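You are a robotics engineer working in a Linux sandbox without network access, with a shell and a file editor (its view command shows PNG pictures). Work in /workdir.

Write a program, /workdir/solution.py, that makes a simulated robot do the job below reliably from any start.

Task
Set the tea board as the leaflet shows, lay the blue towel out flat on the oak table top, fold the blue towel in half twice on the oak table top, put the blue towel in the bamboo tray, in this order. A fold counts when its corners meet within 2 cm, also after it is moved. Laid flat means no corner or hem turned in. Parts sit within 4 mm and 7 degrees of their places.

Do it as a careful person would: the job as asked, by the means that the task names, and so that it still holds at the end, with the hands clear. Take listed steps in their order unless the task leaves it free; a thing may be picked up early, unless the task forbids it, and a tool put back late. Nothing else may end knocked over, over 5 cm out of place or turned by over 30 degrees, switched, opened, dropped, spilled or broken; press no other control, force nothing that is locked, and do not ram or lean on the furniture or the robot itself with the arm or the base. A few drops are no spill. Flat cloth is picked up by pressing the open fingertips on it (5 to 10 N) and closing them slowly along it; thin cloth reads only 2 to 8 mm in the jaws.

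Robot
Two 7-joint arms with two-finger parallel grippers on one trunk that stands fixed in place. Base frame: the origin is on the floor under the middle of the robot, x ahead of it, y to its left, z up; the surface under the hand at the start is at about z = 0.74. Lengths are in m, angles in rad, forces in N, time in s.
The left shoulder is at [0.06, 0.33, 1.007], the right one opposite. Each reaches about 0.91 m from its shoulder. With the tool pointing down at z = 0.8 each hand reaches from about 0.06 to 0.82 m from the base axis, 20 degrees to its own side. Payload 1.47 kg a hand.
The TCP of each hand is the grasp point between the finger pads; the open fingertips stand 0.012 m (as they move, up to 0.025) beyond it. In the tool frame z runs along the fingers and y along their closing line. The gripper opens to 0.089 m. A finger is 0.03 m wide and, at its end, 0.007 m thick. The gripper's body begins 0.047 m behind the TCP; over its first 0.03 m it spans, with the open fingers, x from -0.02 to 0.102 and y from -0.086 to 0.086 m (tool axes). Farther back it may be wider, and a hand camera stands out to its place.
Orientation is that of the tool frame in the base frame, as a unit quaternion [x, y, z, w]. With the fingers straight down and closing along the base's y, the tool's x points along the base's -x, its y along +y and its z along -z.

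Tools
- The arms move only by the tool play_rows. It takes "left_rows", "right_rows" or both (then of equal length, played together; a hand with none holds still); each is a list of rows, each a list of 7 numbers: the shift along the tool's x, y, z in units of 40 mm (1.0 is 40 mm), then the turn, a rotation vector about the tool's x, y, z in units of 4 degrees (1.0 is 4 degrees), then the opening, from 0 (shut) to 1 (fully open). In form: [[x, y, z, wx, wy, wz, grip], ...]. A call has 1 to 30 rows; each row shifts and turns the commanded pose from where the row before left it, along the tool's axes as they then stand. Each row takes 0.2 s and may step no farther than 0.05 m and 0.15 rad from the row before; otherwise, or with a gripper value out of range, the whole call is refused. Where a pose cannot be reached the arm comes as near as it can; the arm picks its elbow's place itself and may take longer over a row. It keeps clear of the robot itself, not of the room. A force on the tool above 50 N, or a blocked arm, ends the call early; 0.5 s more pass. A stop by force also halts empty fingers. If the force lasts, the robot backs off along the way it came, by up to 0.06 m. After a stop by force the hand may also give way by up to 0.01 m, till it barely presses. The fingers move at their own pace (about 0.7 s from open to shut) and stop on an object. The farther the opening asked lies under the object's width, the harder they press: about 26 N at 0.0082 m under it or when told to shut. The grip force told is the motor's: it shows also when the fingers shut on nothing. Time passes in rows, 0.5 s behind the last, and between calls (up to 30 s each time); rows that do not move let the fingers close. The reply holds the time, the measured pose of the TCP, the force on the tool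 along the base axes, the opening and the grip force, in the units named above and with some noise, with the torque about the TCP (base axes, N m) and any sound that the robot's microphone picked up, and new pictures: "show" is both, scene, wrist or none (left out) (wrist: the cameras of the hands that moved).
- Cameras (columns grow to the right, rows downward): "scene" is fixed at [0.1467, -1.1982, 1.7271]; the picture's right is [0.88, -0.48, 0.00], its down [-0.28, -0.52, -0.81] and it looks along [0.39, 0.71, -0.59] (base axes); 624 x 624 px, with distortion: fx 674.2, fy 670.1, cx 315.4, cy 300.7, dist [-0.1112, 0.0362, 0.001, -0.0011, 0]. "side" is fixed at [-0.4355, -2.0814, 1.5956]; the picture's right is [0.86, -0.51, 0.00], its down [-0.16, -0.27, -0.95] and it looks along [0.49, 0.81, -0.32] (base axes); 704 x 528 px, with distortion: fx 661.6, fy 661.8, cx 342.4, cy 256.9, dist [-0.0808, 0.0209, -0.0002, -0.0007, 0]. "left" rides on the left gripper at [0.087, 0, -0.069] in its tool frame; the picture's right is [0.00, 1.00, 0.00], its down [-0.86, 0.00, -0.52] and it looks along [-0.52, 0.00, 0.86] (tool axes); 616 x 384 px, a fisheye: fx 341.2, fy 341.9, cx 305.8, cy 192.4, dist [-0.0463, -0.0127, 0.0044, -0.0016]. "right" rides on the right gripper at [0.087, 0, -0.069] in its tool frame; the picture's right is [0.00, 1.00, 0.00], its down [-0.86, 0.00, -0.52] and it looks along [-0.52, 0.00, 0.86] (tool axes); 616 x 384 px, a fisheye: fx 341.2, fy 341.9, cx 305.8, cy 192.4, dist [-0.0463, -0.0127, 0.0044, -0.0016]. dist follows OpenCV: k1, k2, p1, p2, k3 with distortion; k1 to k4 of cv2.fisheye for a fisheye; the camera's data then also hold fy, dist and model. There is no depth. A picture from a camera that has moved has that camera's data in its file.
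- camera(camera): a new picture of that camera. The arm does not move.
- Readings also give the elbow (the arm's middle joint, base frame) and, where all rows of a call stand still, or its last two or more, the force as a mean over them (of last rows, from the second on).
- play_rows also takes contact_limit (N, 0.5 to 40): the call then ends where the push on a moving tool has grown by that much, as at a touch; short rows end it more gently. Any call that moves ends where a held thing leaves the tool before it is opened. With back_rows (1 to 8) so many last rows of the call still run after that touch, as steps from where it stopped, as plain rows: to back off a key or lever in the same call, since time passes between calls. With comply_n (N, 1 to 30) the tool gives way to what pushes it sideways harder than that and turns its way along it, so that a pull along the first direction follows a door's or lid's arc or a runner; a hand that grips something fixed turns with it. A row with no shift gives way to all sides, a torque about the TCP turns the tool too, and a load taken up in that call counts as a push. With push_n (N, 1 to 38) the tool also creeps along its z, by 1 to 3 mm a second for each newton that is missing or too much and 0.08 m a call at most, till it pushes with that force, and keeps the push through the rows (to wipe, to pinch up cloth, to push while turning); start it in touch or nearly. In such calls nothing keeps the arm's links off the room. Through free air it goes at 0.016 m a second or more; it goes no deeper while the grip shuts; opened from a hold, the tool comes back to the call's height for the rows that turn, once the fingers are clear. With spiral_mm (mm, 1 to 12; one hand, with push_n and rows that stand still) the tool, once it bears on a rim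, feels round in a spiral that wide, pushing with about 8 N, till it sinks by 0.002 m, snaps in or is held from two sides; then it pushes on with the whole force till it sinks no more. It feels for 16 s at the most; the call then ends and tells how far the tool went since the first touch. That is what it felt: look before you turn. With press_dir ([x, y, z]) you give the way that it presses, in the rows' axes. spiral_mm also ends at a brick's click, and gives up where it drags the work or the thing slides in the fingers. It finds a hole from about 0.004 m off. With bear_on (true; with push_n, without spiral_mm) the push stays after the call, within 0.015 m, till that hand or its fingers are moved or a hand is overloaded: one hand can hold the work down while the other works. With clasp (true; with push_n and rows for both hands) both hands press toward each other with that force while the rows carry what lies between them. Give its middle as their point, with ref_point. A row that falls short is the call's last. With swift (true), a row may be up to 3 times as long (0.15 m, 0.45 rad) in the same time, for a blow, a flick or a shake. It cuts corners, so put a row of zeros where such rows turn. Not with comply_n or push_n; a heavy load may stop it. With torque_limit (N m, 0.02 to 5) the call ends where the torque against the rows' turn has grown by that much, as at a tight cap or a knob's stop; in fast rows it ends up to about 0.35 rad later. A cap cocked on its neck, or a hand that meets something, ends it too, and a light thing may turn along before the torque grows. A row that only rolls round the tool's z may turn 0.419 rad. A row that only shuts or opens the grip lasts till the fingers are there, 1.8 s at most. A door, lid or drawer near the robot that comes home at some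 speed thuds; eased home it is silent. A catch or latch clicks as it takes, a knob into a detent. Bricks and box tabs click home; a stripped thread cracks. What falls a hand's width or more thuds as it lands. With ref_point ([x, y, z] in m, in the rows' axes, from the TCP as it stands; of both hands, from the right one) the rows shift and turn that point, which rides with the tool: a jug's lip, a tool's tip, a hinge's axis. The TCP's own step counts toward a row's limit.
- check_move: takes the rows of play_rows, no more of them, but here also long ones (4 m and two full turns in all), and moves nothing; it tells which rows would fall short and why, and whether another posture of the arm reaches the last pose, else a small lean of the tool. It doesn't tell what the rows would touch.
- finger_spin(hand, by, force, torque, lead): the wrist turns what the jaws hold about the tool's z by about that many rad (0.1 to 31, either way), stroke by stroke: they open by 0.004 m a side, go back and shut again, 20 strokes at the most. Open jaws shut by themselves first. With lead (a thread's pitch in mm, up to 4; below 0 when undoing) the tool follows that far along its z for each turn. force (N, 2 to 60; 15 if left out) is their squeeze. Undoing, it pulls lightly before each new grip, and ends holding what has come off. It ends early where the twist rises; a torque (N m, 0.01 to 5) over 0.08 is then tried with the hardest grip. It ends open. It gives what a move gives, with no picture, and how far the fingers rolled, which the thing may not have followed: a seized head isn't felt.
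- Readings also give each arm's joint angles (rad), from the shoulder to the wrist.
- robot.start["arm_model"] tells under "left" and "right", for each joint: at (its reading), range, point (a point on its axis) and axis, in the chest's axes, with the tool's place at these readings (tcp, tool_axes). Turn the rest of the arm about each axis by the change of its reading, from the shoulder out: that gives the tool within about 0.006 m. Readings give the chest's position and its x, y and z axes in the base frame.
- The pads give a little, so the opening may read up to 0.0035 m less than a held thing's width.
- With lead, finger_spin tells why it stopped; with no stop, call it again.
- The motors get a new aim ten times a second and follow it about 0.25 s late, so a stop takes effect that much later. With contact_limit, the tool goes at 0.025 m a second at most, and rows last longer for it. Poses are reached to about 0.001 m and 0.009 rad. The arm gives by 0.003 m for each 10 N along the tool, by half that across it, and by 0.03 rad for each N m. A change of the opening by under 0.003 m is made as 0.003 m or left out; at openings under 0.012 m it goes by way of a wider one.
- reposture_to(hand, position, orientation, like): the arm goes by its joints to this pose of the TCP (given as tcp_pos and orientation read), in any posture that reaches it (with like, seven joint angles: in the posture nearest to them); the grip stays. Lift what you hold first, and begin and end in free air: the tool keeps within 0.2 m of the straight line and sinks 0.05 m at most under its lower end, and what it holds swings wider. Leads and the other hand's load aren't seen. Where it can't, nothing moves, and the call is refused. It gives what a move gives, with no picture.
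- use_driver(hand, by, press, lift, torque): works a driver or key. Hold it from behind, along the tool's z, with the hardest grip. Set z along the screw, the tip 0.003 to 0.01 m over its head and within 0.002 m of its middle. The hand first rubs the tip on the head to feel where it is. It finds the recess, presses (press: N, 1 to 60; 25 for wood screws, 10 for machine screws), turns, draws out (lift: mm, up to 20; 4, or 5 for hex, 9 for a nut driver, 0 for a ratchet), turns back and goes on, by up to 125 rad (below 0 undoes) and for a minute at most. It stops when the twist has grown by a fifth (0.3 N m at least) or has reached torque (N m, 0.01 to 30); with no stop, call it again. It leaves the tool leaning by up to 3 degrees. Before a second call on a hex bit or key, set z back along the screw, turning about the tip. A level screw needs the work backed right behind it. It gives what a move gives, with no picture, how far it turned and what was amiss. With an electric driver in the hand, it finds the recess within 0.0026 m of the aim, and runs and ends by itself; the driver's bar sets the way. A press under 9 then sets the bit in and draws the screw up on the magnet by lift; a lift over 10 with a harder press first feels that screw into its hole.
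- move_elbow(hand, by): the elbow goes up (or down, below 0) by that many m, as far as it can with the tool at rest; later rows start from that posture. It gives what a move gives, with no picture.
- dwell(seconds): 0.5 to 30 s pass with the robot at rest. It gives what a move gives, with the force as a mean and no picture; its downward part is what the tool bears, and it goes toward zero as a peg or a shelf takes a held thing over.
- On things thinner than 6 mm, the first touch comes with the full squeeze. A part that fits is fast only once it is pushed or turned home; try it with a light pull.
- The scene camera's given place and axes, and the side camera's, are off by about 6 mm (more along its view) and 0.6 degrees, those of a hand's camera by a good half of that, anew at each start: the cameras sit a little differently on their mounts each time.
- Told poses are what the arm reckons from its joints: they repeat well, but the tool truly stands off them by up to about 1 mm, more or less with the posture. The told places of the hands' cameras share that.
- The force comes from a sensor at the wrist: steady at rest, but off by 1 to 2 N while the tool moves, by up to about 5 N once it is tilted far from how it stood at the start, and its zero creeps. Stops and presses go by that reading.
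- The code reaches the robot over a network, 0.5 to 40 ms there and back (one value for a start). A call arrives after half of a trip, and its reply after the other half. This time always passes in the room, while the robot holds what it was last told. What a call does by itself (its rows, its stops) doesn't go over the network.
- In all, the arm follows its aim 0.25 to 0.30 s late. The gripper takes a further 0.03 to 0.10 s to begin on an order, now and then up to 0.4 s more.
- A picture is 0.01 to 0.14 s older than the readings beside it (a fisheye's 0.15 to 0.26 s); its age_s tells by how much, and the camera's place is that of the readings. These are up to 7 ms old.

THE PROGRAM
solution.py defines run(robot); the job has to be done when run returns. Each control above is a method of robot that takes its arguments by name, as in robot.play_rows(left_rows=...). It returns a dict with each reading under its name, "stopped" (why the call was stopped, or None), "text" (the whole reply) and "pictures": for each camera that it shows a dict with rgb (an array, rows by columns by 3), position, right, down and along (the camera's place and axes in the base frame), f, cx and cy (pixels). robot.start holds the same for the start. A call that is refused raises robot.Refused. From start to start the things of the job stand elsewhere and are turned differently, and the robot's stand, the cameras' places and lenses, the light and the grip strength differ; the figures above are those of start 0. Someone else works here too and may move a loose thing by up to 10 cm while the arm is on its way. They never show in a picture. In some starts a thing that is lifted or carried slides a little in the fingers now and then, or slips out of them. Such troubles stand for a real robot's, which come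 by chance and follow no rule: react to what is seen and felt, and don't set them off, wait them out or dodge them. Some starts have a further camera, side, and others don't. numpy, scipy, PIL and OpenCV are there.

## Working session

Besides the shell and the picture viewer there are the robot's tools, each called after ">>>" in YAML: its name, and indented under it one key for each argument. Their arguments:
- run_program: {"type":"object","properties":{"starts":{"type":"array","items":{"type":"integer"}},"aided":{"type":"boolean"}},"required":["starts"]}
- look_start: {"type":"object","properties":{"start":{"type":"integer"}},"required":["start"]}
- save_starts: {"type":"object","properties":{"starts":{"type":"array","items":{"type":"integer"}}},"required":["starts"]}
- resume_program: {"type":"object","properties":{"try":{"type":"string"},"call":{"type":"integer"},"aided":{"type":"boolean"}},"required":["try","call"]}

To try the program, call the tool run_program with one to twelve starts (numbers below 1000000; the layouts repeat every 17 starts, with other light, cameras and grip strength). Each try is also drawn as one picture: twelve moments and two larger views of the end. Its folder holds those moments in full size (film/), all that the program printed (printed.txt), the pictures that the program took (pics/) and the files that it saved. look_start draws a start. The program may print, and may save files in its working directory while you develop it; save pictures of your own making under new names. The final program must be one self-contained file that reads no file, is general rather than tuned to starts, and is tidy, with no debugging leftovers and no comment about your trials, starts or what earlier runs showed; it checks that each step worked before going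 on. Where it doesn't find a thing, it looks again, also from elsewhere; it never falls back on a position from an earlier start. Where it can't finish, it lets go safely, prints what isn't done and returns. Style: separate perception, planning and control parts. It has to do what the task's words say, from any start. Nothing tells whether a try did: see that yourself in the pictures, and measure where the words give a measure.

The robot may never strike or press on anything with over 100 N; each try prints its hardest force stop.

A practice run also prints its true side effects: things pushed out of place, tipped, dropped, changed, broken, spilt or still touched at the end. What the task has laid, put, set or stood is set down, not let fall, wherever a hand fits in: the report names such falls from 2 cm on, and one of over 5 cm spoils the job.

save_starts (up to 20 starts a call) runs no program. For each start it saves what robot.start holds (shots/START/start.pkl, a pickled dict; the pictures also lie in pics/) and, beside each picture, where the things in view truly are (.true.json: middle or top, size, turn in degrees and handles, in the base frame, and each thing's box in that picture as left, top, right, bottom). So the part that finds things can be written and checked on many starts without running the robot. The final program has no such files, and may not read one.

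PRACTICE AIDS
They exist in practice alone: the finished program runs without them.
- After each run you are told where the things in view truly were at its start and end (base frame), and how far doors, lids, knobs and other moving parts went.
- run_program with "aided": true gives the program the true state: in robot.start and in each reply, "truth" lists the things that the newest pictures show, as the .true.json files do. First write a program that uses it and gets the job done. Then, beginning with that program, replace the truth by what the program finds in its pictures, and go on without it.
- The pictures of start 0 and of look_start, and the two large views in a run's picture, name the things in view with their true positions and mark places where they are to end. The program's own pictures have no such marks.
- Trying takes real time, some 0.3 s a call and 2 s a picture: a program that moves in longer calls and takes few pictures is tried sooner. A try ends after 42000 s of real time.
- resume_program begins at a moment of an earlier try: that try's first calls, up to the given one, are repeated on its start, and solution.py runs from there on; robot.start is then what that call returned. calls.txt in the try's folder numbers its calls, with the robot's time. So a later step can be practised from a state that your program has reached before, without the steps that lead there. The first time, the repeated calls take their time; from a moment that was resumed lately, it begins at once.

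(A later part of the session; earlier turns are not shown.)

```bash
cd /workdir; cat parts/00_head.py parts/10_geometry.py parts/20_view.py parts/24_table_sight.py parts/25_tray_sight.py parts/26_cloth_sight.py
```

```text
"""Set the tea board, then spread the towel, fold it twice and put it in the tray.

The file has four parts: geometry, perception (pictures -> places), planning
(places -> poses) and control (poses -> motion), followed by the job itself.
Lengths are in metres, angles in radians, places in the robot's base frame.
"""
import itertools
import math
from dataclasses import dataclass, field, replace

import cv2
import numpy as np
from scipy import ndimage, optimize
from scipy.spatial.transform import Rotation


# ---------------------------------------------------------------- geometry

TOOL_DOWN = np.diag([-1.0, 1.0, -1.0])
CAMERA_IN_TOOL = np.array([0.087, 0.0, -0.069])
CAMERA_TILT = 0.543                 # between the hand camera's axis and the fingers
CAMERA_AXES = np.array([[0.0, 1.0, 0.0], [-math.cos(CAMERA_TILT), 0.0, -math.sin(CAMERA_TILT)],
                        [-math.sin(CAMERA_TILT), 0.0, math.cos(CAMERA_TILT)]])      # right, down, along
MAX_OPENING = 0.089
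SHOULDER = {"left": np.array([0.06, 0.33, 1.007]), "right": np.array([0.06, -0.33, 1.007])}
OTHER = {"left": "right", "right": "left"}
UP = np.array([0.0, 0.0, 1.0])


def norm(v):
    return float(np.linalg.norm(v))


def unit(v):
    return np.asarray(v, float) / max(norm(v), 1e-9)


def heading(angle):
    return np.array([math.cos(angle), math.sin(angle)])


def angle_of(v):
    return math.atan2(v[1], v[0])


def left_of(v):
    return np.array([-v[1], v[0]])


def wrap(angle, period=2 * math.pi):
    return (angle + period / 2) % period - period / 2


def turned(points, angle):
    c, s = math.cos(angle), math.sin(angle)
    return np.asarray(points, float) @ np.array([[c, s], [-s, c]])


def at(xy, z):
    """Points of the plane, lifted to the height z."""
    xy = np.asarray(xy, float)[..., :2]
    return np.concatenate([xy, np.broadcast_to(z, xy.shape[:-1])[..., None]], -1)


@dataclass
class Pose:
    """A tool pose. With no lean the fingers point down; yaw is not wrapped.

    At yaw 0 the jaws close along y and the camera is on the robot's side.
    lean is the way that the fingers swing out, its length the angle.
    """
    p: np.ndarray
    yaw: float
    lean: np.ndarray = field(default_factory=lambda: np.zeros(2))

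    @property
    def axes(self):
        swing = Rotation.from_rotvec([self.lean[1], -self.lean[0], 0.0])
        return (swing * Rotation.from_euler("z", self.yaw)).as_matrix() @ TOOL_DOWN

    @staticmethod
    def from_axes(p, axes, yaw_near):
        lean = unit(axes[:2, 2]) * math.acos(np.clip(-axes[2, 2], -1, 1))
        twist = Pose(p, 0.0, lean).axes.T @ axes
        yaw = -math.atan2(twist[1, 0], twist[0, 0])
        return Pose(np.array(p, float), yaw_near + wrap(yaw - yaw_near), lean)

    def toward(self, other, t):
        return Pose(self.p + t * (other.p - self.p), self.yaw + t * (other.yaw - self.yaw),
                    self.lean + t * (other.lean - self.lean))

    def at_height(self, z):
        return replace(self, p=at(self.p, z))

    def shifted(self, by):
        return replace(self, p=self.p + by)


def finger_reach(opening):
    """How far the fingertips stand beyond the TCP; they swing out as they close."""
    return float(np.interp(opening, [0.0, 0.03, 0.05, 0.07, MAX_OPENING], [0.025, 0.0248, 0.0228, 0.0185, 0.012]))


# ---------------------------------------------------------------- perception: pictures

class View:
    """One picture of a hand camera, with its lens model and colours relative to the oak."""

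    def __init__(self, picture, pose, opening, mount):
        self.told_axes, self.told_place = CAMERA_AXES @ pose.axes.T, pose.p + pose.axes @ CAMERA_IN_TOOL
        self.focal = np.array([picture["f"], picture.get("fy", picture["f"])])
        self.middle = np.array([picture["cx"], picture["cy"]])
        self.lens = np.array(picture["dist"], float)
        self.remount(mount)
        self.rgb = np.asarray(picture["rgb"], np.float32)
        self.clear = self._clear_of_fingers(opening)
        logs = np.log(cv2.GaussianBlur(self.rgb, (0, 0), 0.6) + 6)
        tones = np.dstack([logs[..., 1], logs[..., 0] - logs[..., 1], logs[..., 1] - logs[..., 2]])
        self.tones = (tones - self._oak_tone(tones)).astype(np.float32)

    def remount(self, mount):
        """Corrects the told place by a shift and a turn along the camera's own axes."""
        self.place = self.told_place + mount[:3] @ self.told_axes
        self.axes = Rotation.from_rotvec(mount[3:]).as_matrix() @ self.told_axes

    def project(self, points):
        return self._through_lens((np.asarray(points, float) - self.place) @ self.axes.T)

    def sample(self, points, image=None):
        """The tones (lightness, red over green, green over blue) at points, and which are in view."""
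        pixels = self.project(points).astype(np.float32)
        shape = pixels.shape[:-1]
        grid = pixels.reshape(-1, shape[-1] if shape else 1, 2)
        image = self.tones if image is None else image
        values = cv2.remap(image, grid, None, cv2.INTER_LINEAR, borderMode=cv2.BORDER_REPLICATE)
        seen = cv2.remap(self.clear, grid, None, cv2.INTER_NEAREST)
        return values.reshape(shape + image.shape[2:]), seen.reshape(shape) > 0

    def slide_to(self, points, z):
        """Moves points along their lines of sight to the height z."""
        rays = np.asarray(points, float) - self.place
        return self.place + rays * ((z - self.place[2]) / rays[..., 2])[..., None]

    def _through_lens(self, q):
        r = np.maximum(np.hypot(q[..., 0], q[..., 1]), 1e-9)
        angle = np.minimum(np.arctan2(r, q[..., 2]), 1.4)
        bent = angle * np.polyval([*self.lens[3::-1], 1.0], angle * angle)
        return q[..., :2] * (bent / r)[..., None] * self.focal + self.middle

    def _clear_of_fingers(self, opening):
        height, width = self.rgb.shape[:2]
        clear = np.zeros((height, width), np.uint8)
        clear[2:-2, 2:-2] = 1
        rows, columns = np.mgrid[:height, :width]
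        clear[np.hypot(columns - self.middle[0], rows - self.middle[1]) > 335] = 0
        tip = finger_reach(opening)
        for side in (-1, 1):
            for thick, low, high in ((0.009, tip + 0.002, tip - 0.03), (0.013, tip - 0.012, tip - 0.04),
                                     (0.03, tip - 0.032, tip - 0.07)):
                corners = np.array(list(itertools.product(
                    (-0.017, 0.018), side * (opening / 2 + np.array([-0.002, thick])), (low, high))))
                pixels = self._through_lens((corners - CAMERA_IN_TOOL) @ CAMERA_AXES.T)
                cv2.fillConvexPoly(clear, cv2.convexHull(np.round(pixels).astype(np.int32)), 0)
        return clear

    def _oak_tone(self, tones):
        """The commonest strongly yellow-brown tone of the picture."""
        usable = tones[self.clear > 0][::7]
        warm = usable[(usable[:, 1] + usable[:, 2] > 0.3) & (usable[:, 2] > 0.5 * usable[:, 1])
                      & (usable[:, 1] > 0)]
        warm = warm if len(warm) > 100 else usable
        warm = warm[warm[:, 0] >= np.percentile(warm[:, 0], 30)]
        return np.median(warm[warm[:, 2] >= np.percentile(warm[:, 2], 30)], axis=0)


# ---------------------------------------------------------------- perception: the table

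MAP_LOW, MAP_HIGH, MAP_STEP = (0.1, -0.8), (1.05, 0.8), 0.005
MAP_GRID = plane_grid(MAP_LOW, MAP_HIGH, MAP_STEP)


def map_cells(points):
    cells = np.round((np.asarray(points)[..., :2] - MAP_LOW) / MAP_STEP).astype(int)
    return tuple(np.moveaxis(np.clip(cells, 0, np.array(MAP_GRID.shape[:2]) - 1), -1, 0))


def biggest_patch(mask):
    labels, count = ndimage.label(mask)
    return labels == 1 + np.argmax(np.bincount(labels.ravel())[1:]) if count else mask


class TableMap:
    """Where bare table top has been seen, and where something else."""

    def __init__(self):
        self.top = np.zeros(MAP_GRID.shape[:2], bool)
        self.seen = np.zeros_like(self.top)
        self.oak, self.other = np.zeros(self.top.shape), np.zeros(self.top.shape)

    def add(self, view, z):
        tones, seen = view.sample(at(MAP_GRID, z))
        seen &= np.linalg.norm(MAP_GRID - view.place[:2], axis=-1) < 1.3 * (view.place[2] - z)
        oak = biggest_patch(ndimage.binary_opening((is_oak(tones) > 0.5) & seen, np.ones((3, 3))))
        self.top |= oak
        self.seen |= seen
        self.oak += oak
        self.other += seen & ~oak & (is_blue(tones) < 0.5)

    def add_under(self, points):
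        """Counts in the table under something that stands on it."""
        covered = np.zeros_like(self.top)
        covered[map_cells(points)] = True
        self.top |= ndimage.binary_dilation(covered, np.ones((5, 5)))

    def inland(self):
        """How far each place lies inside the table's near edge and its two ends. The floor can
        look like oak in one picture, but it does not end along a straight line in all of them."""
        share = (self.oak + 1e-3) / (self.oak + self.other + 2e-3)
        drops = -np.dstack([ndimage.gaussian_filter(share, 1.5, order=order) for order in ((1, 0), (0, 1))])
        known = ndimage.binary_erosion(self.seen, np.ones((7, 7)))
        places = MAP_GRID - MAP_GRID[self.oak > self.other].mean(0)

        def edge(out, among):
            offsets = np.round(places[among] @ out / MAP_STEP).astype(int).clip(0)
            steps = np.bincount(offsets, drops[among] @ out * (offsets > 0), 1)
            return steps.max(), out, np.argmax(steps) * MAP_STEP - places @ out

        _, out, inside = max((edge(heading(angle), known) for angle in np.radians(np.arange(160, 200.1, 0.5))),
                             key=lambda found: found[0])
        ends = [edge(side * left_of(out), known & (abs(inside - 0.1) < 0.1)) for side in (-1, 1)]
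        return np.min([inside] + [distance for strength, _, distance in ends if strength > 3], axis=0)

    def surface(self):
        """The table top with the gaps closed that things on it leave."""
        padded = np.pad(biggest_patch(self.top), 12)
        closed = ndimage.binary_closing(padded, np.ones((21, 21)))
        return ndimage.binary_fill_holes(closed)[12:-12, 12:-12]

    def backdrop(self, z):
        """Points of what leans at the far side of the table: the leaflet, or the wall."""
        surface, points = self.surface(), []
        rises = np.arange(0.0, 0.28, 0.015)
        for j in range(0, surface.shape[1], 2):
            on = np.flatnonzero(surface[:, j])
            if len(on) < 30:
                continue
            ends = np.flatnonzero(~surface[:, j] & self.seen[:, j] & (np.arange(len(surface)) > on[29]))
            if len(ends):
                points.append(at(MAP_GRID[ends[0], j] + rises[:, None] * [0.48, 0.0], z + rises))
        return np.vstack(points) if points else np.zeros((0, 3))


def towel_points(views, z):
    """Points over the towel, as high as a crumpled one may stand."""
    blue, bare = np.zeros(MAP_GRID.shape[:2], bool), np.zeros(MAP_GRID.shape[:2], bool)
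    for view in views:
        tones, seen = view.sample(at(MAP_GRID, z + 0.01))
        blue |= seen & (is_blue(tones) > 0.5)
        bare |= seen & (is_oak(tones) > 0.5)
    cloth = ndimage.binary_closing(blue & ~bare, np.ones((3, 3)))
    cloth = biggest_patch(ndimage.binary_opening(cloth, np.ones((3, 3))))
    heights = np.minimum(0.06, 0.01 + 2.0 * MAP_STEP * ndimage.distance_transform_edt(cloth))
    return at(MAP_GRID[cloth], z + heights[cloth])


# ---------------------------------------------------------------- perception: the tray

TRAY_HALF, TRAY_RIM, TRAY_FLOOR = 0.1, 0.022, 0.005


@dataclass
class Tray:
    middle: np.ndarray
    yaw: float
    quality: float = 0.0

    def rim(self, count=30):
        """Points along the middle of the rim, and the ways out from them."""
        outs = np.repeat(turned(spokes(4), self.yaw), count, axis=0)
        along = np.tile(np.linspace(-1, 1, count), 4)[:, None] * turned(outs, math.pi / 2)
        return self.middle + TRAY_HALF * (outs + along), outs

    def beyond(self, points):
        """How far points lie outside the rim; negative inside."""
        return np.max(abs(turned(np.asarray(points)[..., :2] - self.middle, -self.yaw)), -1) - TRAY_HALF


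def rim_contrast(view, points, outs, z):
    """How much lighter wood is at points than beside them, where a wall would face the camera."""
    toward = np.sign(np.sum((view.place[:2] - points) * outs, -1, keepdims=True))
    (top, seen), (wall, seen_too) = (view.sample(at(points + toward * outs * by, z + TRAY_RIM)) for by in (0.0, 0.0055))
    wooden = (np.minimum(top[..., 2], wall[..., 2]) > -0.14) & (np.maximum(top[..., 1], wall[..., 1]) < 0.11)
    usable = seen & seen_too & (np.minimum(top[..., 2], wall[..., 2]) > -0.3)
    return np.tanh((top[..., 0] - wall[..., 0]) / 0.15) * (wooden & usable), usable


def fit_tray(view, tray, z, least=30):
    """Measures a tray near where it was; its quality is the share of the rim in view that fits."""
    def contrast(values):
        return rim_contrast(view, *Tray(values[:2], values[2]).rim(), z)

    guess = np.array([*tray.middle, tray.yaw])
    values = optimize.minimize(lambda v: 50 * norm((v - guess) * [1, 1, 0.1]) - contrast(v)[0].sum(), guess, method="Nelder-Mead",
                               options={"initial_simplex": guess + np.vstack([np.zeros(3), np.diag([0.003, 0.003, 0.02])]),
                                        "xatol": 2e-4, "fatol": 0.05}).x
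    found, usable = contrast(values)
    return Tray(values[:2], values[2], float(np.sum(found > 0.25) / max(usable.sum(), least)))


def find_tray(view, z):
    """The tray, if most of it is in the picture."""
    step = 0.003
    grid = plane_grid(view.place[:2] - 0.55, view.place[:2] + 0.55, step)
    patch = plane_grid((-0.141, -0.141), (0.142, 0.142), step)
    candidates = []
    for yaw in np.radians(np.arange(-45, 45, 3.75)):
        score = 0.0
        for out in turned(np.eye(2), yaw):
            lines = (abs(abs(patch @ out) - TRAY_HALF) < 0.6 * step) & (abs(patch @ left_of(out)) < TRAY_HALF)
            contrast = rim_contrast(view, grid, out, z)[0].astype(np.float32)
            score = score + cv2.filter2D(contrast, -1, (lines / lines.sum()).astype(np.float32), borderType=cv2.BORDER_CONSTANT)
        i, j = np.unravel_index(np.argmax(score), score.shape)
        candidates.append(Tray(grid[i, j], yaw, score[i, j] / 2))
    best = fit_tray(view, max(candidates, key=lambda tray: tray.quality), z, 85)
    return best if best.quality > 0.75 else None


# ---------------------------------------------------------------- perception: the towel

SIDE = 0.295
CHECK = SIDE / 6            # from one stripe to the next


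@dataclass
class Corner:
    """Where two straight stretches of the outline meet; sides are their ways from there."""
    index: int
    point: np.ndarray
    sides: np.ndarray
    missing: float          # how far the cloth stays short of the point
    chance: float           # that it is one of the towel's own four


@dataclass
class Frame:
    """The four straight edges of a spread or folded towel. Corners go counterclockwise; gaps tell
    how far the cloth stays short of each, and ragged how far the outline strays from the edges."""
    corners: np.ndarray
    gaps: np.ndarray
    ragged: float

    @property
    def sides(self):
        return np.linalg.norm(np.roll(self.corners, -1, 0) - self.corners, axis=1)

    def facing(self, way):
        """The edge that faces a way best; an edge has the number of its first corner."""
        edges = np.roll(self.corners, -1, 0) - self.corners
        return int(np.argmax(edges @ left_of(heading(way)) / self.sides))

    def between(self, edge, share):
        """The ends of a line from an edge to the opposite one, at a share of that edge's length."""
        a, b, c, d = np.roll(self.corners, -edge, 0)
        return a + share * (b - a), d + share * (c - d)


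class Cloth:
    """The towel as one picture shows it, mapped onto the plane of the table."""

    STEP = 0.0015
    PACE = 0.002            # between the points of the outline

    def __init__(self, view, z, near):
        self.low = np.asarray(near[:2]) - 0.36
        self.grid = plane_grid(self.low, self.low + 0.72, self.STEP)
        self.tones, self.seen = view.sample(at(self.grid, z + 0.002))
        blue = ndimage.binary_opening(self.seen & (self.tones[..., 2] < -0.6), np.ones((2, 2)))
        pale = self.seen & (self.tones[..., 2] < -0.25) & (ndimage.distance_transform_edt(~blue) * self.STEP < 0.012)
        self.mask = ndimage.binary_fill_holes(biggest_patch(ndimage.binary_opening(pale, np.ones((3, 3)))))
        self.area = self.mask.sum() * self.STEP ** 2
        self.found = self.area > 0.003
        self.whole = self.found and bool(self.seen[ndimage.binary_dilation(self.mask, np.ones((5, 5)))].all())
        self.middle = self.grid[self.mask].mean(0) if self.found else np.asarray(near[:2])
        if self.found:
            self.red = self.tones[..., 0] + self.tones[..., 1]
            inside = ndimage.distance_transform_edt(self.mask) * self.STEP > 0.0095
            self.slopes = [ndimage.gaussian_filter(self.red, 1.0, order=order) * inside for order in ((1, 0), (0, 1))]
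            self.outline = self._outline()
            self.along = self._chords(-7, 7)
            self.inward = turned(self.along, math.pi / 2)
            self.hem, self.level = self._look_inward()
            self.corners = self._corners()
            self.frame = self._frame()

    def at(self, image, points):
        cells = (np.asarray(points) - self.low) / self.STEP
        return ndimage.map_coordinates(image, np.moveaxis(cells, -1, 0), order=1, mode="nearest")

    def stretch(self, first, last):
        """The indices of the outline from first to last, counterclockwise."""
        return np.arange(first, first + (last - first) % len(self.outline) + 1) % len(self.outline)

    def bends(self, reach):
        """How far the outline turns to the left at each point, judged over reach points to either side."""
        before, after = self._chords(-reach, 0), self._chords(0, reach)
        return wrap(np.arctan2(after[:, 1], after[:, 0]) - np.arctan2(before[:, 1], before[:, 0]))

    def _chords(self, first, last):
        chords = np.roll(self.outline, -last, 0) - np.roll(self.outline, -first, 0)
        return chords / np.maximum(np.linalg.norm(chords, axis=1, keepdims=True), 1e-9)

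    def _outline(self):
        """Evenly spaced points round the cloth, counterclockwise."""
        line = max(cv2.findContours(self.mask.astype(np.uint8), cv2.RETR_EXTERNAL, cv2.CHAIN_APPROX_NONE)[0], key=len)
        line = ndimage.gaussian_filter1d(self.low + line[:, 0, ::-1] * self.STEP, 1.0, axis=0, mode="wrap")
        line = np.vstack([line, line[:1]])
        run = np.append(0, np.cumsum(np.linalg.norm(np.diff(line, axis=0), axis=1)))
        marks = np.arange(0, run[-1], self.PACE)
        return np.stack([np.interp(marks, run, line[:, k]) for k in (0, 1)], -1)

    def _look_inward(self):
        """How much each point of the outline looks like a hem, and how level the cloth lies there.

        The stripes meet a hem squarely and keep a check's width from it; at a fold they don't.
        Level cloth is of a deeper blue than sloping cloth.
        """
        points = self.outline[:, None] + np.linspace(0.011, 0.034, 9)[:, None] * self.inward[:, None]
        across = sum(self.at(slope, points) * self.inward[:, k:k + 1] for k, slope in enumerate(self.slopes))
        crossings = ndimage.uniform_filter1d((across ** 2).mean(1), 21, mode="wrap")
        depth = ndimage.minimum_filter(ndimage.uniform_filter(self.tones[..., 1] + self.tones[..., 2], 3), 5)
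        deepest = np.percentile(depth[self.mask], 10)
        level = np.clip(1 - (self.at(depth, points) - deepest) / 0.35, 0, 1).mean(1)
        return 1 / (1 + (crossings / 0.002) ** 2), ndimage.uniform_filter1d(level, 15, mode="wrap")

    def _corners(self):
        bends, count, corners = self.bends(16), len(self.outline), []
        for i in np.flatnonzero((bends == ndimage.maximum_filter1d(bends, 25, mode="wrap")) & (bends > 0.95)):
            arms = [self.outline[(i + sign * np.arange(6, 23)) % count] for sign in (1, -1)]
            sides = np.array([unit(arm[-5:].mean(0) - arm[:5].mean(0)) for arm in arms])
            angle = math.atan2(sides[1] @ left_of(sides[0]), sides[0] @ sides[1])
            if 0.4 < angle < 2.2:
                first, second = arms[0].mean(0), arms[1].mean(0)
                point = first + sides[0] * np.linalg.solve(sides.T, second - first)[0]
                missing = np.linalg.norm(self.outline - point, axis=1).min()
                corners.append(Corner(int(i), point, sides, missing, self._chance(point, sides, angle, missing)))
        return corners

    def _chance(self, point, sides, angle, missing):
        """The towel's own corners are square and sharp, stick far out, and are plain blue up to
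        the first stripe."""
        patch = point + plane_grid((0, 0), (0.057, 0.057), 0.002) @ sides
        red = self.at(self.red, patch)
        stripe = max(line[21:28].max() - line[6:17].max() for line in (red[:, 5:17].mean(1), red[5:17].mean(0)))
        pattern = np.hypot(*(self.at(slope, patch[5:16, 5:16]) for slope in self.slopes)).mean()
        out = norm(point - self.middle) / np.linalg.norm(self.outline - self.middle, axis=1).max()
        odds = (2.3 * stripe - 1.3 * math.log(pattern + 0.005) - 190 * missing - 2.1 * abs(angle - math.pi / 2)
                + 3.9 * out - 6.8)
        return 1 / (1 + math.exp(-odds))

    def _frame(self):
        """None, unless the cloth is roughly a rectangle."""
        box = cv2.boxPoints(cv2.minAreaRect((self.outline * 1000).astype(np.float32))).astype(float) / 1000
        box = box if (box[2] - box[1]) @ left_of(box[1] - box[0]) > 0 else box[::-1]
        if self.area < 0.8 * norm(box[1] - box[0]) * norm(box[2] - box[1]):
            return None
        normals, offsets = [], []
        for a, b in zip(box, np.roll(box, -1, 0)):
            inward = left_of(unit(b - a))
            on_edge = (abs((self.outline - (a + b) / 2) @ unit(b - a)) < 0.38 * norm(b - a)) & (self.inward @ inward > 0.6)
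            if on_edge.sum() < 10:
                return None
            line = cv2.fitLine(self.outline[on_edge].astype(np.float32), cv2.DIST_L1, 0, 1e-4, 1e-3).ravel().astype(float)
            normals.append(left_of(line[:2]) * np.sign(left_of(line[:2]) @ inward))
            offsets.append(normals[-1] @ line[2:])
        corners = np.array([np.linalg.solve([normals[i - 1], normals[i]], [offsets[i - 1], offsets[i]]) for i in range(4)])
        gaps = np.linalg.norm(self.outline[:, None] - corners, axis=-1).min(0)
        return Frame(corners, gaps, float(abs((self.outline @ np.transpose(normals) - offsets).min(1)).max()))

    def halfway(self, first, last):
        """The middle of the cloth itself between points on opposite hems. It lies at the edge
        of the middle stripe, on the side of the hem that has a stripe of its own."""
        way, middle = unit(last - first), (first + last) / 2
        band = np.linspace(-0.018, 0.018, 19)[:, None] * left_of(way)
        shifts = np.arange(-0.02, 0.0201, 0.0005)
        teeth = shifts[:, None] + CHECK * np.arange(-1, 2)
        stripes = np.median(self.at(self.red, middle + teeth[..., None, None] * way + band), -1).sum(1)
        stripe = shifts[np.argmax(ndimage.gaussian_filter1d(stripes, 5.0, mode="nearest"))]
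        blueness = self.tones[..., 0] - self.tones[..., 2]
        rim = np.arange(0.0, 0.0101, 0.001)[:, None, None] * way
        pale = [np.median(self.at(blueness, end + inward * rim + band), -1).max() for end, inward in ((first, 1), (last, -1))]
        return middle + (stripe + 0.003 * np.sign(pale[1] - pale[0])) * way

    def is_open(self):
        """Whether it lies in one layer, but for creases and curled corners."""
        return bool(self.whole and self.frame and self.area > 0.925 * SIDE ** 2 and self.frame.sides.min() > SIDE - 0.026
                    and self.frame.ragged < 0.017)

    def is_flat(self, leeway=0.0075):
        return (self.is_open() and self.area > 0.97 * SIDE ** 2 and self.frame.sides.min() > SIDE - 1.5 * leeway
                and max(self.frame.ragged, self.frame.gaps.max()) < leeway)

    def misfit(self, length, width):
        """How far it is from a rectangle of that size. A layer that is out of line adds to the size."""
        if not (self.whole and self.frame):
            return math.inf
        sides = self.frame.sides
        return max(self.frame.ragged / 2, min(abs(sides - np.roll([length, width] * 2, shift)).max() for shift in (0, 1)))

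    def moved(self, view, place, radius, z):
        """How far the outline round a place lies from where a closer view shows it."""
        near = np.linalg.norm(self.outline - place, axis=1) < radius
        offsets = np.arange(-0.02, 0.0201, 0.001)
        tones, seen = view.sample(at(self.outline[near, None] + offsets[:, None] * self.inward[near, None], z + 0.002))
        wrong = np.sum(((tones[..., 2] < -0.25) != (offsets > 0)) & seen, 1)[seen.mean(1) > 0.7] * 0.001
        return float(np.percentile(wrong, 65)) if len(wrong) else 0.0
```

```bash
cd /workdir; cat parts/40_plan.py parts/50_control.py parts/60_station.py
```

```text
# ---------------------------------------------------------------- planning: room for the hand

def body_points(thing):
    """Points on a part's outside."""
    kind, rim = thing.kind, spokes(20)
    if kind is POT:
        line = np.vstack([SPOUT_LINE + [0.004, 0.003], (HANDLE_LINE + [0.004, 0.003]) * [-1, 1]])
        levels = ((0.035, 0.012), (0.043, 0.025), (0.041, 0.042), (0.032, 0.064), (0.015, 0.064))
        extra = [at(line[:, :1] * heading(thing.spout), line[:, 1])]
    elif kind is LID:
        levels, extra = ((0.029, 0.009), (0.018, 0.015), (0.007, 0.032)), []
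    else:
        levels = [(kind.radius, kind.height * share) for share in (0.4, 0.7, 1.0)] + [(0.012, kind.height)]
        extra = []
    return thing.foot + np.vstack([at(rim * radius, z) for radius, z in levels] + extra)


def board_points(board):
    local = plane_grid(-BOARD_SIZE / 2, BOARD_SIZE / 2 + 0.001, 0.01295).reshape(-1, 2)
    rings = [board.point(seat + spokes(20) * outer, RING_TOP) for seat, _, outer in RINGS]
    return np.vstack([board.point(local)] + rings)


def hand_boxes(opening):
    """The hand as boxes (low and high corner) in the tool's frame, for its side toward +y."""
    tip, half = finger_reach(opening), opening / 2
    return np.array([[[-0.015, half, tip - 0.014], [0.015, half + 0.007, tip]],
                     [[-0.015, half, tip - 0.036], [0.015, half + 0.011, tip - 0.014]],
                     [[-0.018, half, -0.047], [0.018, half + 0.03, tip - 0.036]],
                     [[-0.02, 0.0, -0.08], [0.04, max(0.06, half + 0.042), -0.047]],
                     [[0.04, 0.0, -0.12], [0.112, 0.027, -0.047]],
                     [[-0.07, 0.0, -0.26], [0.06, 0.06, -0.08]]])


def hand_room(pose, opening, clutter):
    """The least distance between the hand and any of the points."""
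    local = (clutter[np.linalg.norm(clutter[:, :2] - pose.p[:2], axis=1) < 0.22] - pose.p) @ pose.axes
    local[:, 1] = abs(local[:, 1])
    boxes = hand_boxes(opening)
    outside = np.maximum(boxes[:, 0] - local[:, None], local[:, None] - boxes[:, 1])
    gaps = np.linalg.norm(np.maximum(outside, 0), axis=-1) + np.minimum(outside.max(-1), 0)
    return float(gaps.min(initial=0.1))


def yaw_range(hand, place):
    """The yaws that the last joint allows with some to spare, over a place."""
    bearing = angle_of(place[:2] - SHOULDER[hand][:2])
    return (bearing - 6.0, bearing - 0.2) if hand == "right" else (bearing + 0.2, bearing + 6.0)


def allowed_yaw(hand, place, wish):
    return float(np.clip(wish, *yaw_range(hand, place)))


def easy_posture(hand, pose):
    """Rough joint angles for a pose, with the elbow up and no joint near its end."""
    bearing, stretch = angle_of(pose.p[:2] - SHOULDER[hand][:2]), arm_stretch(hand, pose)
    mirror = 1 if hand == "right" else -1
    return [mirror * bearing, 3.6 * stretch - 1.5, 0.0, 3.6 - 3.7 * stretch, 0.0, 1.2,
            float(np.clip(mirror * (bearing - pose.yaw) - math.pi, -2.9, 2.9))]


def arm_stretch(hand, pose):
    """How far the wrist is from the shoulder; the arm is straight at about 0.65."""
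    along = pose.axes[:, 2]
    flange = pose.p - 0.247 * along - SHOULDER[hand]
    return norm(flange - 0.076 * unit(flange - (flange @ along) * along))


def looking_at(target, distance, yaw, tilt=CAMERA_TILT):
    """The pose from which the camera has the target in its middle; with the full tilt, from above."""
    pose = Pose(np.zeros(3), yaw, -heading(yaw) * tilt)
    return replace(pose, p=target - pose.axes @ (distance * CAMERA_AXES[2] + CAMERA_IN_TOOL))


# ---------------------------------------------------------------- planning: moving a part

def approach_opening(kind):
    return min(MAX_OPENING, kind.grip_width + (0.02 if kind is LID else 0.012))


def holding(kind, foot, yaw):
    return Pose(foot + UP * (kind.grip_height + finger_reach(kind.grip_width)), yaw)


def plan_grip(hand, thing, seat, spout, clutter, yaw_now):
    """The yaws at which to take a part and to set it on its seat."""
    kind, opening = thing.kind, approach_opening(thing.kind)

    def options(foot, yaws):
        low, high = yaw_range(hand, foot)
        return [(yaw, min(0.012, hand_room(holding(kind, foot, yaw), opening, clutter)))
                for yaw in yaws if low <= yaw <= high]

    if kind is POT:
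        askew = np.radians([0, -12, 12, -24, 24, -36, 36])
        yaws = (np.arange(-3, 4)[:, None] * math.pi + askew).ravel()
        pairs = [(a, b) for a in options(thing.foot, wrap(thing.spout) + yaws) for b in options(seat, wrap(spout) + yaws)
                 if abs(wrap((b[0] - a[0]) - (spout - thing.spout))) < 0.01]
    else:
        yaws = np.radians(np.arange(-400, 401, 10))
        pairs = itertools.product(options(thing.foot, yaws), options(seat, yaws))

    def merit(pair):
        (take, room), (put, room_after) = pair
        askew = abs(wrap(take - thing.spout, math.pi)) if kind is POT else 0.0
        return (2000 * min(room, room_after) + 500 * (room + room_after) - 20 * askew
                - abs(put - take) - 0.7 * abs(take - yaw_now))

    (take, _), (put, _) = max(pairs, key=merit)
    return take, put


def plan_carry(start, end, radius, clutter, surface):
    """A way for a part's foot that keeps low, over the table and round things rather than over them,
    but leaves room for the part to slide a little in the fingers."""
    def height(a, b):
        span = b[:2] - a[:2]
        share = np.clip((clutter[:, :2] - a[:2]) @ span / max(span @ span, 1e-9), 0, 1)
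        near = np.linalg.norm(clutter[:, :2] - a[:2] - share[:, None] * span, axis=1) < radius
        return max(start[2], clutter[near, 2].max(initial=0.0)) + 0.022

    def cost(way):
        legs = list(zip(way, way[1:]))
        return sum(norm(b[:2] - a[:2]) * (0.001 + height(a, b) - start[2]) for a, b in legs) + 0.0005 * len(legs)

    inland = ndimage.binary_erosion(surface, np.ones((17, 17)))[::5, ::5]
    stops = MAP_GRID[::5, ::5][inland]
    detour = np.linalg.norm(stops - start[:2], axis=1) + np.linalg.norm(stops - end[:2], axis=1)
    stops = stops[detour < norm(end[:2] - start[:2]) + 0.2]
    way = min([[start, end]] + [[start, at(stop, 0.0), end] for stop in stops], key=cost)
    heights = [height(a, b) for a, b in zip(way, way[1:])]
    heights[-1] = max(heights[-1], end[2])
    points = []
    for a, b, z in zip(way, way[1:], heights):
        points += [at(a, z), at(b, z)]
    return points


def keep_clear(poses, opening, clutter):
    """Raises the level legs of a way until the hand has room all along them."""
    for i, (a, b) in enumerate(zip(poses, poses[1:])):
        if norm((b.p - a.p)[:2]) < 0.01:
            continue
        for _ in range(8):
            if all(hand_room(a.toward(b, t), opening, clutter) > 0.004 for t in np.linspace(0, 1, 16)):
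                break
            a, b = a.shifted(0.01 * UP), b.shifted(0.01 * UP)
        poses[i], poses[i + 1] = a, b
    return poses


# ---------------------------------------------------------------- control

class Arms:
    """Turns poses into rows, and keeps the newest readings."""

    ROW_TIME = 0.2
    ROW_TURN = 0.145

    def __init__(self, robot):
        self.robot = robot
        self.reading = robot.start
        self.yaw = {"left": 0.0, "right": 0.0}
        self.grip = {hand: min(1.0, self.opening(hand) / MAX_OPENING) for hand in self.yaw}

    def pose(self, hand):
        axes = Rotation.from_quat(self.reading[hand + "_orientation"]).as_matrix()
        return Pose.from_axes(self.reading[hand + "_tcp_pos"], axes, self.yaw[hand])

    def opening(self, hand):
        return self.reading[hand + "_opening"]

    def force(self, hand):
        return np.array(self.reading[hand + "_force"])

    def move(self, paths, speed=0.22, openings=None, rest=0, **options):
        """Takes the hands through their waypoints together; True if nothing stopped them."""
        tracks = {hand: [self.pose(hand)] for hand in paths}
        for goals in zip(*paths.values()):
            legs = [(tracks[hand][-1], goal) for hand, goal in zip(paths, goals)]
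            count = max(self._rows_needed(a, b, speed) for a, b in legs)
            for hand, (a, b) in zip(paths, legs):
                tracks[hand] += [a.toward(b, (i + 1) / count) for i in range(count)]
        for hand, width in (openings or {}).items():
            self.grip[hand] = float(np.clip(width / MAX_OPENING, 0, 1))
        tracks = {hand: track + track[-1:] * rest for hand, track in tracks.items()}
        grips = {hand: [self.grip[hand]] * (len(track) - 1) for hand, track in tracks.items()}
        return self.play(tracks, grips, **options)

    def go(self, hand, *waypoints, opening=None, **options):
        openings = None if opening is None else {hand: opening}
        return self.move({hand: waypoints}, openings=openings, **options)

    def jaws(self, openings, rows=1, before=0, after=0, shift=np.zeros(3), **options):
        """Changes the openings evenly over some rows, while the hands rest or move by shift."""
        tracks, grips = {}, {}
        for hand, width in openings.items():
            first, last = self.grip[hand], float(np.clip(width / MAX_OPENING, 0, 1))
            shares = np.clip(np.arange(-before, rows + after + 1) / rows, 0, 1)
            grips[hand] = [float(np.clip(first + share * (last - first), 0, 1)) for share in shares[1:]]
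            tracks[hand] = [self.pose(hand).shifted(share * shift) for share in shares]
            self.grip[hand] = last
        return self.play(tracks, grips, **options)

    def play(self, tracks, grips, **options):
        """Plays tracks of poses. Where an arm falls short, it tries again with its elbow raised."""
        done, total, setbacks = 0, len(next(iter(grips.values()))), 0
        while done < total:
            end = min(done + 30, total)
            rows = {hand + "_rows": [self._row(a, b, grip) for a, b, grip in
                                     zip(track[done:end], track[done + 1:], grips[hand][done:])]
                    for hand, track in tracks.items()}
            self.reading = self.robot.play_rows(**rows, **options)
            reached = {hand: self._follow(hand, track, done, end) for hand, track in tracks.items()}
            if self.reading["stopped"]:
                return False
            short = [hand for hand in tracks if hand + " hand out of reach" in self.reading["text"]]
            if short:
                setbacks += 1
                if setbacks > 2:
                    return False
                for hand in short:
                    self.raise_elbow(hand, 0.0)
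                end = min(min(reached.values()), total - 1)
                if not self._rejoin({hand: track[end] for hand, track in tracks.items()}):
                    return False
            done = end
        return True

    def raise_elbow(self, hand, leeway=0.13):
        """Turning the hand makes the elbow drift sideways and down; this brings it back."""
        pose = self.pose(hand)
        wrist = pose.p - 0.247 * pose.axes[:, 2] - SHOULDER[hand]
        elbow = np.array(self.reading[hand + "_elbow"]) - SHOULDER[hand]
        if abs(elbow[:2] @ left_of(unit(wrist[:2]))) > leeway:
            self.reading = self.robot.move_elbow(hand=hand, by=0.25)

    def wound_up(self, hand):
        return max(abs(angle) for angle in self.reading[hand + "_joint angles"][0:5:2]) > 2.2

    def reposture(self, hand, pose):
        """Goes to a pose in free air by the joints, into an easy posture."""
        try:
            self.reading = self.robot.reposture_to(
                hand=hand, position=pose.p.tolist(), orientation=Rotation.from_matrix(pose.axes).as_quat().tolist(),
                like=easy_posture(hand, pose))
        except self.robot.Refused:
            return False
        self.yaw[hand] = pose.yaw
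        return True

    def _follow(self, hand, track, first, last):
        """The index of the pose that the hand has come to; it also tells the yaw's whole turns."""
        here = self.pose(hand)
        index = min(range(last, first - 1, -1),
                    key=lambda i: norm(track[i].p - here.p) + 0.1 * abs(wrap(track[i].yaw - here.yaw)))
        self.yaw[hand] = track[index].yaw
        return index

    def _rejoin(self, poses):
        rows = {}
        for hand, goal in poses.items():
            steps = [self.pose(hand).toward(goal, t) for t in np.linspace(0, 1, 5)]
            rows[hand + "_rows"] = [self._row(a, b, self.grip[hand]) for a, b in zip(steps, steps[1:])]
        self.reading = self.robot.play_rows(**rows)
        return not self.reading["stopped"] and "out of reach" not in self.reading["text"]

    def _rows_needed(self, a, b, speed):
        turn = abs(b.yaw - a.yaw) + norm(b.lean - a.lean)
        return max(1, math.ceil(norm(b.p - a.p) / (speed * self.ROW_TIME) - 0.02), math.ceil(turn / self.ROW_TURN))

    @staticmethod
    def _row(a, b, grip):
        shift = a.axes.T @ (b.p - a.p) / 0.04
        turn = Rotation.from_matrix(a.axes.T @ b.axes).as_rotvec() / math.radians(4)
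        return [float(v) for v in (*shift, *turn, grip)]


# ---------------------------------------------------------------- the robot at its table

class Unfinished(Exception):
    """A step that could not be done."""


class Station:
    """The arms, their cameras and what is known of the table."""

    TRAVEL = 0.2            # height over the table at which an empty hand is above everything

    def __init__(self, robot):
        self.robot = robot
        self.arms = Arms(robot)
        self.mounts = {"left": np.zeros(6), "right": np.zeros(6)}
        self.z = 0.74
        self.table = TableMap()

    def view(self, hand):
        picture = self.robot.camera(camera=hand)["pictures"][hand]
        return View(picture, self.arms.pose(hand), self.arms.opening(hand), self.mounts[hand])

    def travel(self, poses, openings=None, rest=0, ceiling=None):
        """Moves empty hands to poses, by way of a height that clears the things on the table."""
        level = self.z + (ceiling or self.TRAVEL)
        for _ in range(2):
            starts = {hand: self.arms.pose(hand) for hand in poses}
            far = any(norm((pose.p - starts[hand].p)[:2]) > 0.02 or abs(pose.yaw - starts[hand].yaw) > 0.2
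                      for hand, pose in poses.items())
            stops = [stop for stop in (starts, poses) if far and min(pose.p[2] for pose in stop.values()) < level - 0.005]
            ways = {hand: [stop[hand].at_height(max(level, stop[hand].p[2])) for stop in stops] + [pose]
                    for hand, pose in poses.items()}
            if self.arms.move(ways, speed=0.24, openings=openings, rest=rest):
                for hand in poses:
                    self.arms.raise_elbow(hand)
                return True
            for hand in poses:
                self.unwind(hand)
        return False

    def unwind(self, hand):
        """Draws an empty hand back into free air and gives its arm an easy posture there."""
        here, home = self.arms.pose(hand), self.home(hand)
        self.arms.go(hand, here.at_height(max(here.p[2], home.p[2])))
        self.arms.go(hand, replace(self.arms.pose(hand), p=(here.p + home.p) / 2).at_height(home.p[2]))
        self.arms.reposture(hand, home)

    def home(self, hand, aside=0.0):
        place = np.array([0.36, SHOULDER[hand][1] + math.copysign(aside, SHOULDER[hand][1]), self.z + 0.3])
        return Pose(place, allowed_yaw(hand, place, self.arms.pose(hand).yaw))

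    def look_from(self, hand, pose, opening=None, ceiling=None):
        self.travel({hand: pose}, None if opening is None else {hand: opening}, rest=2, ceiling=ceiling)
        return self.view(hand)
```

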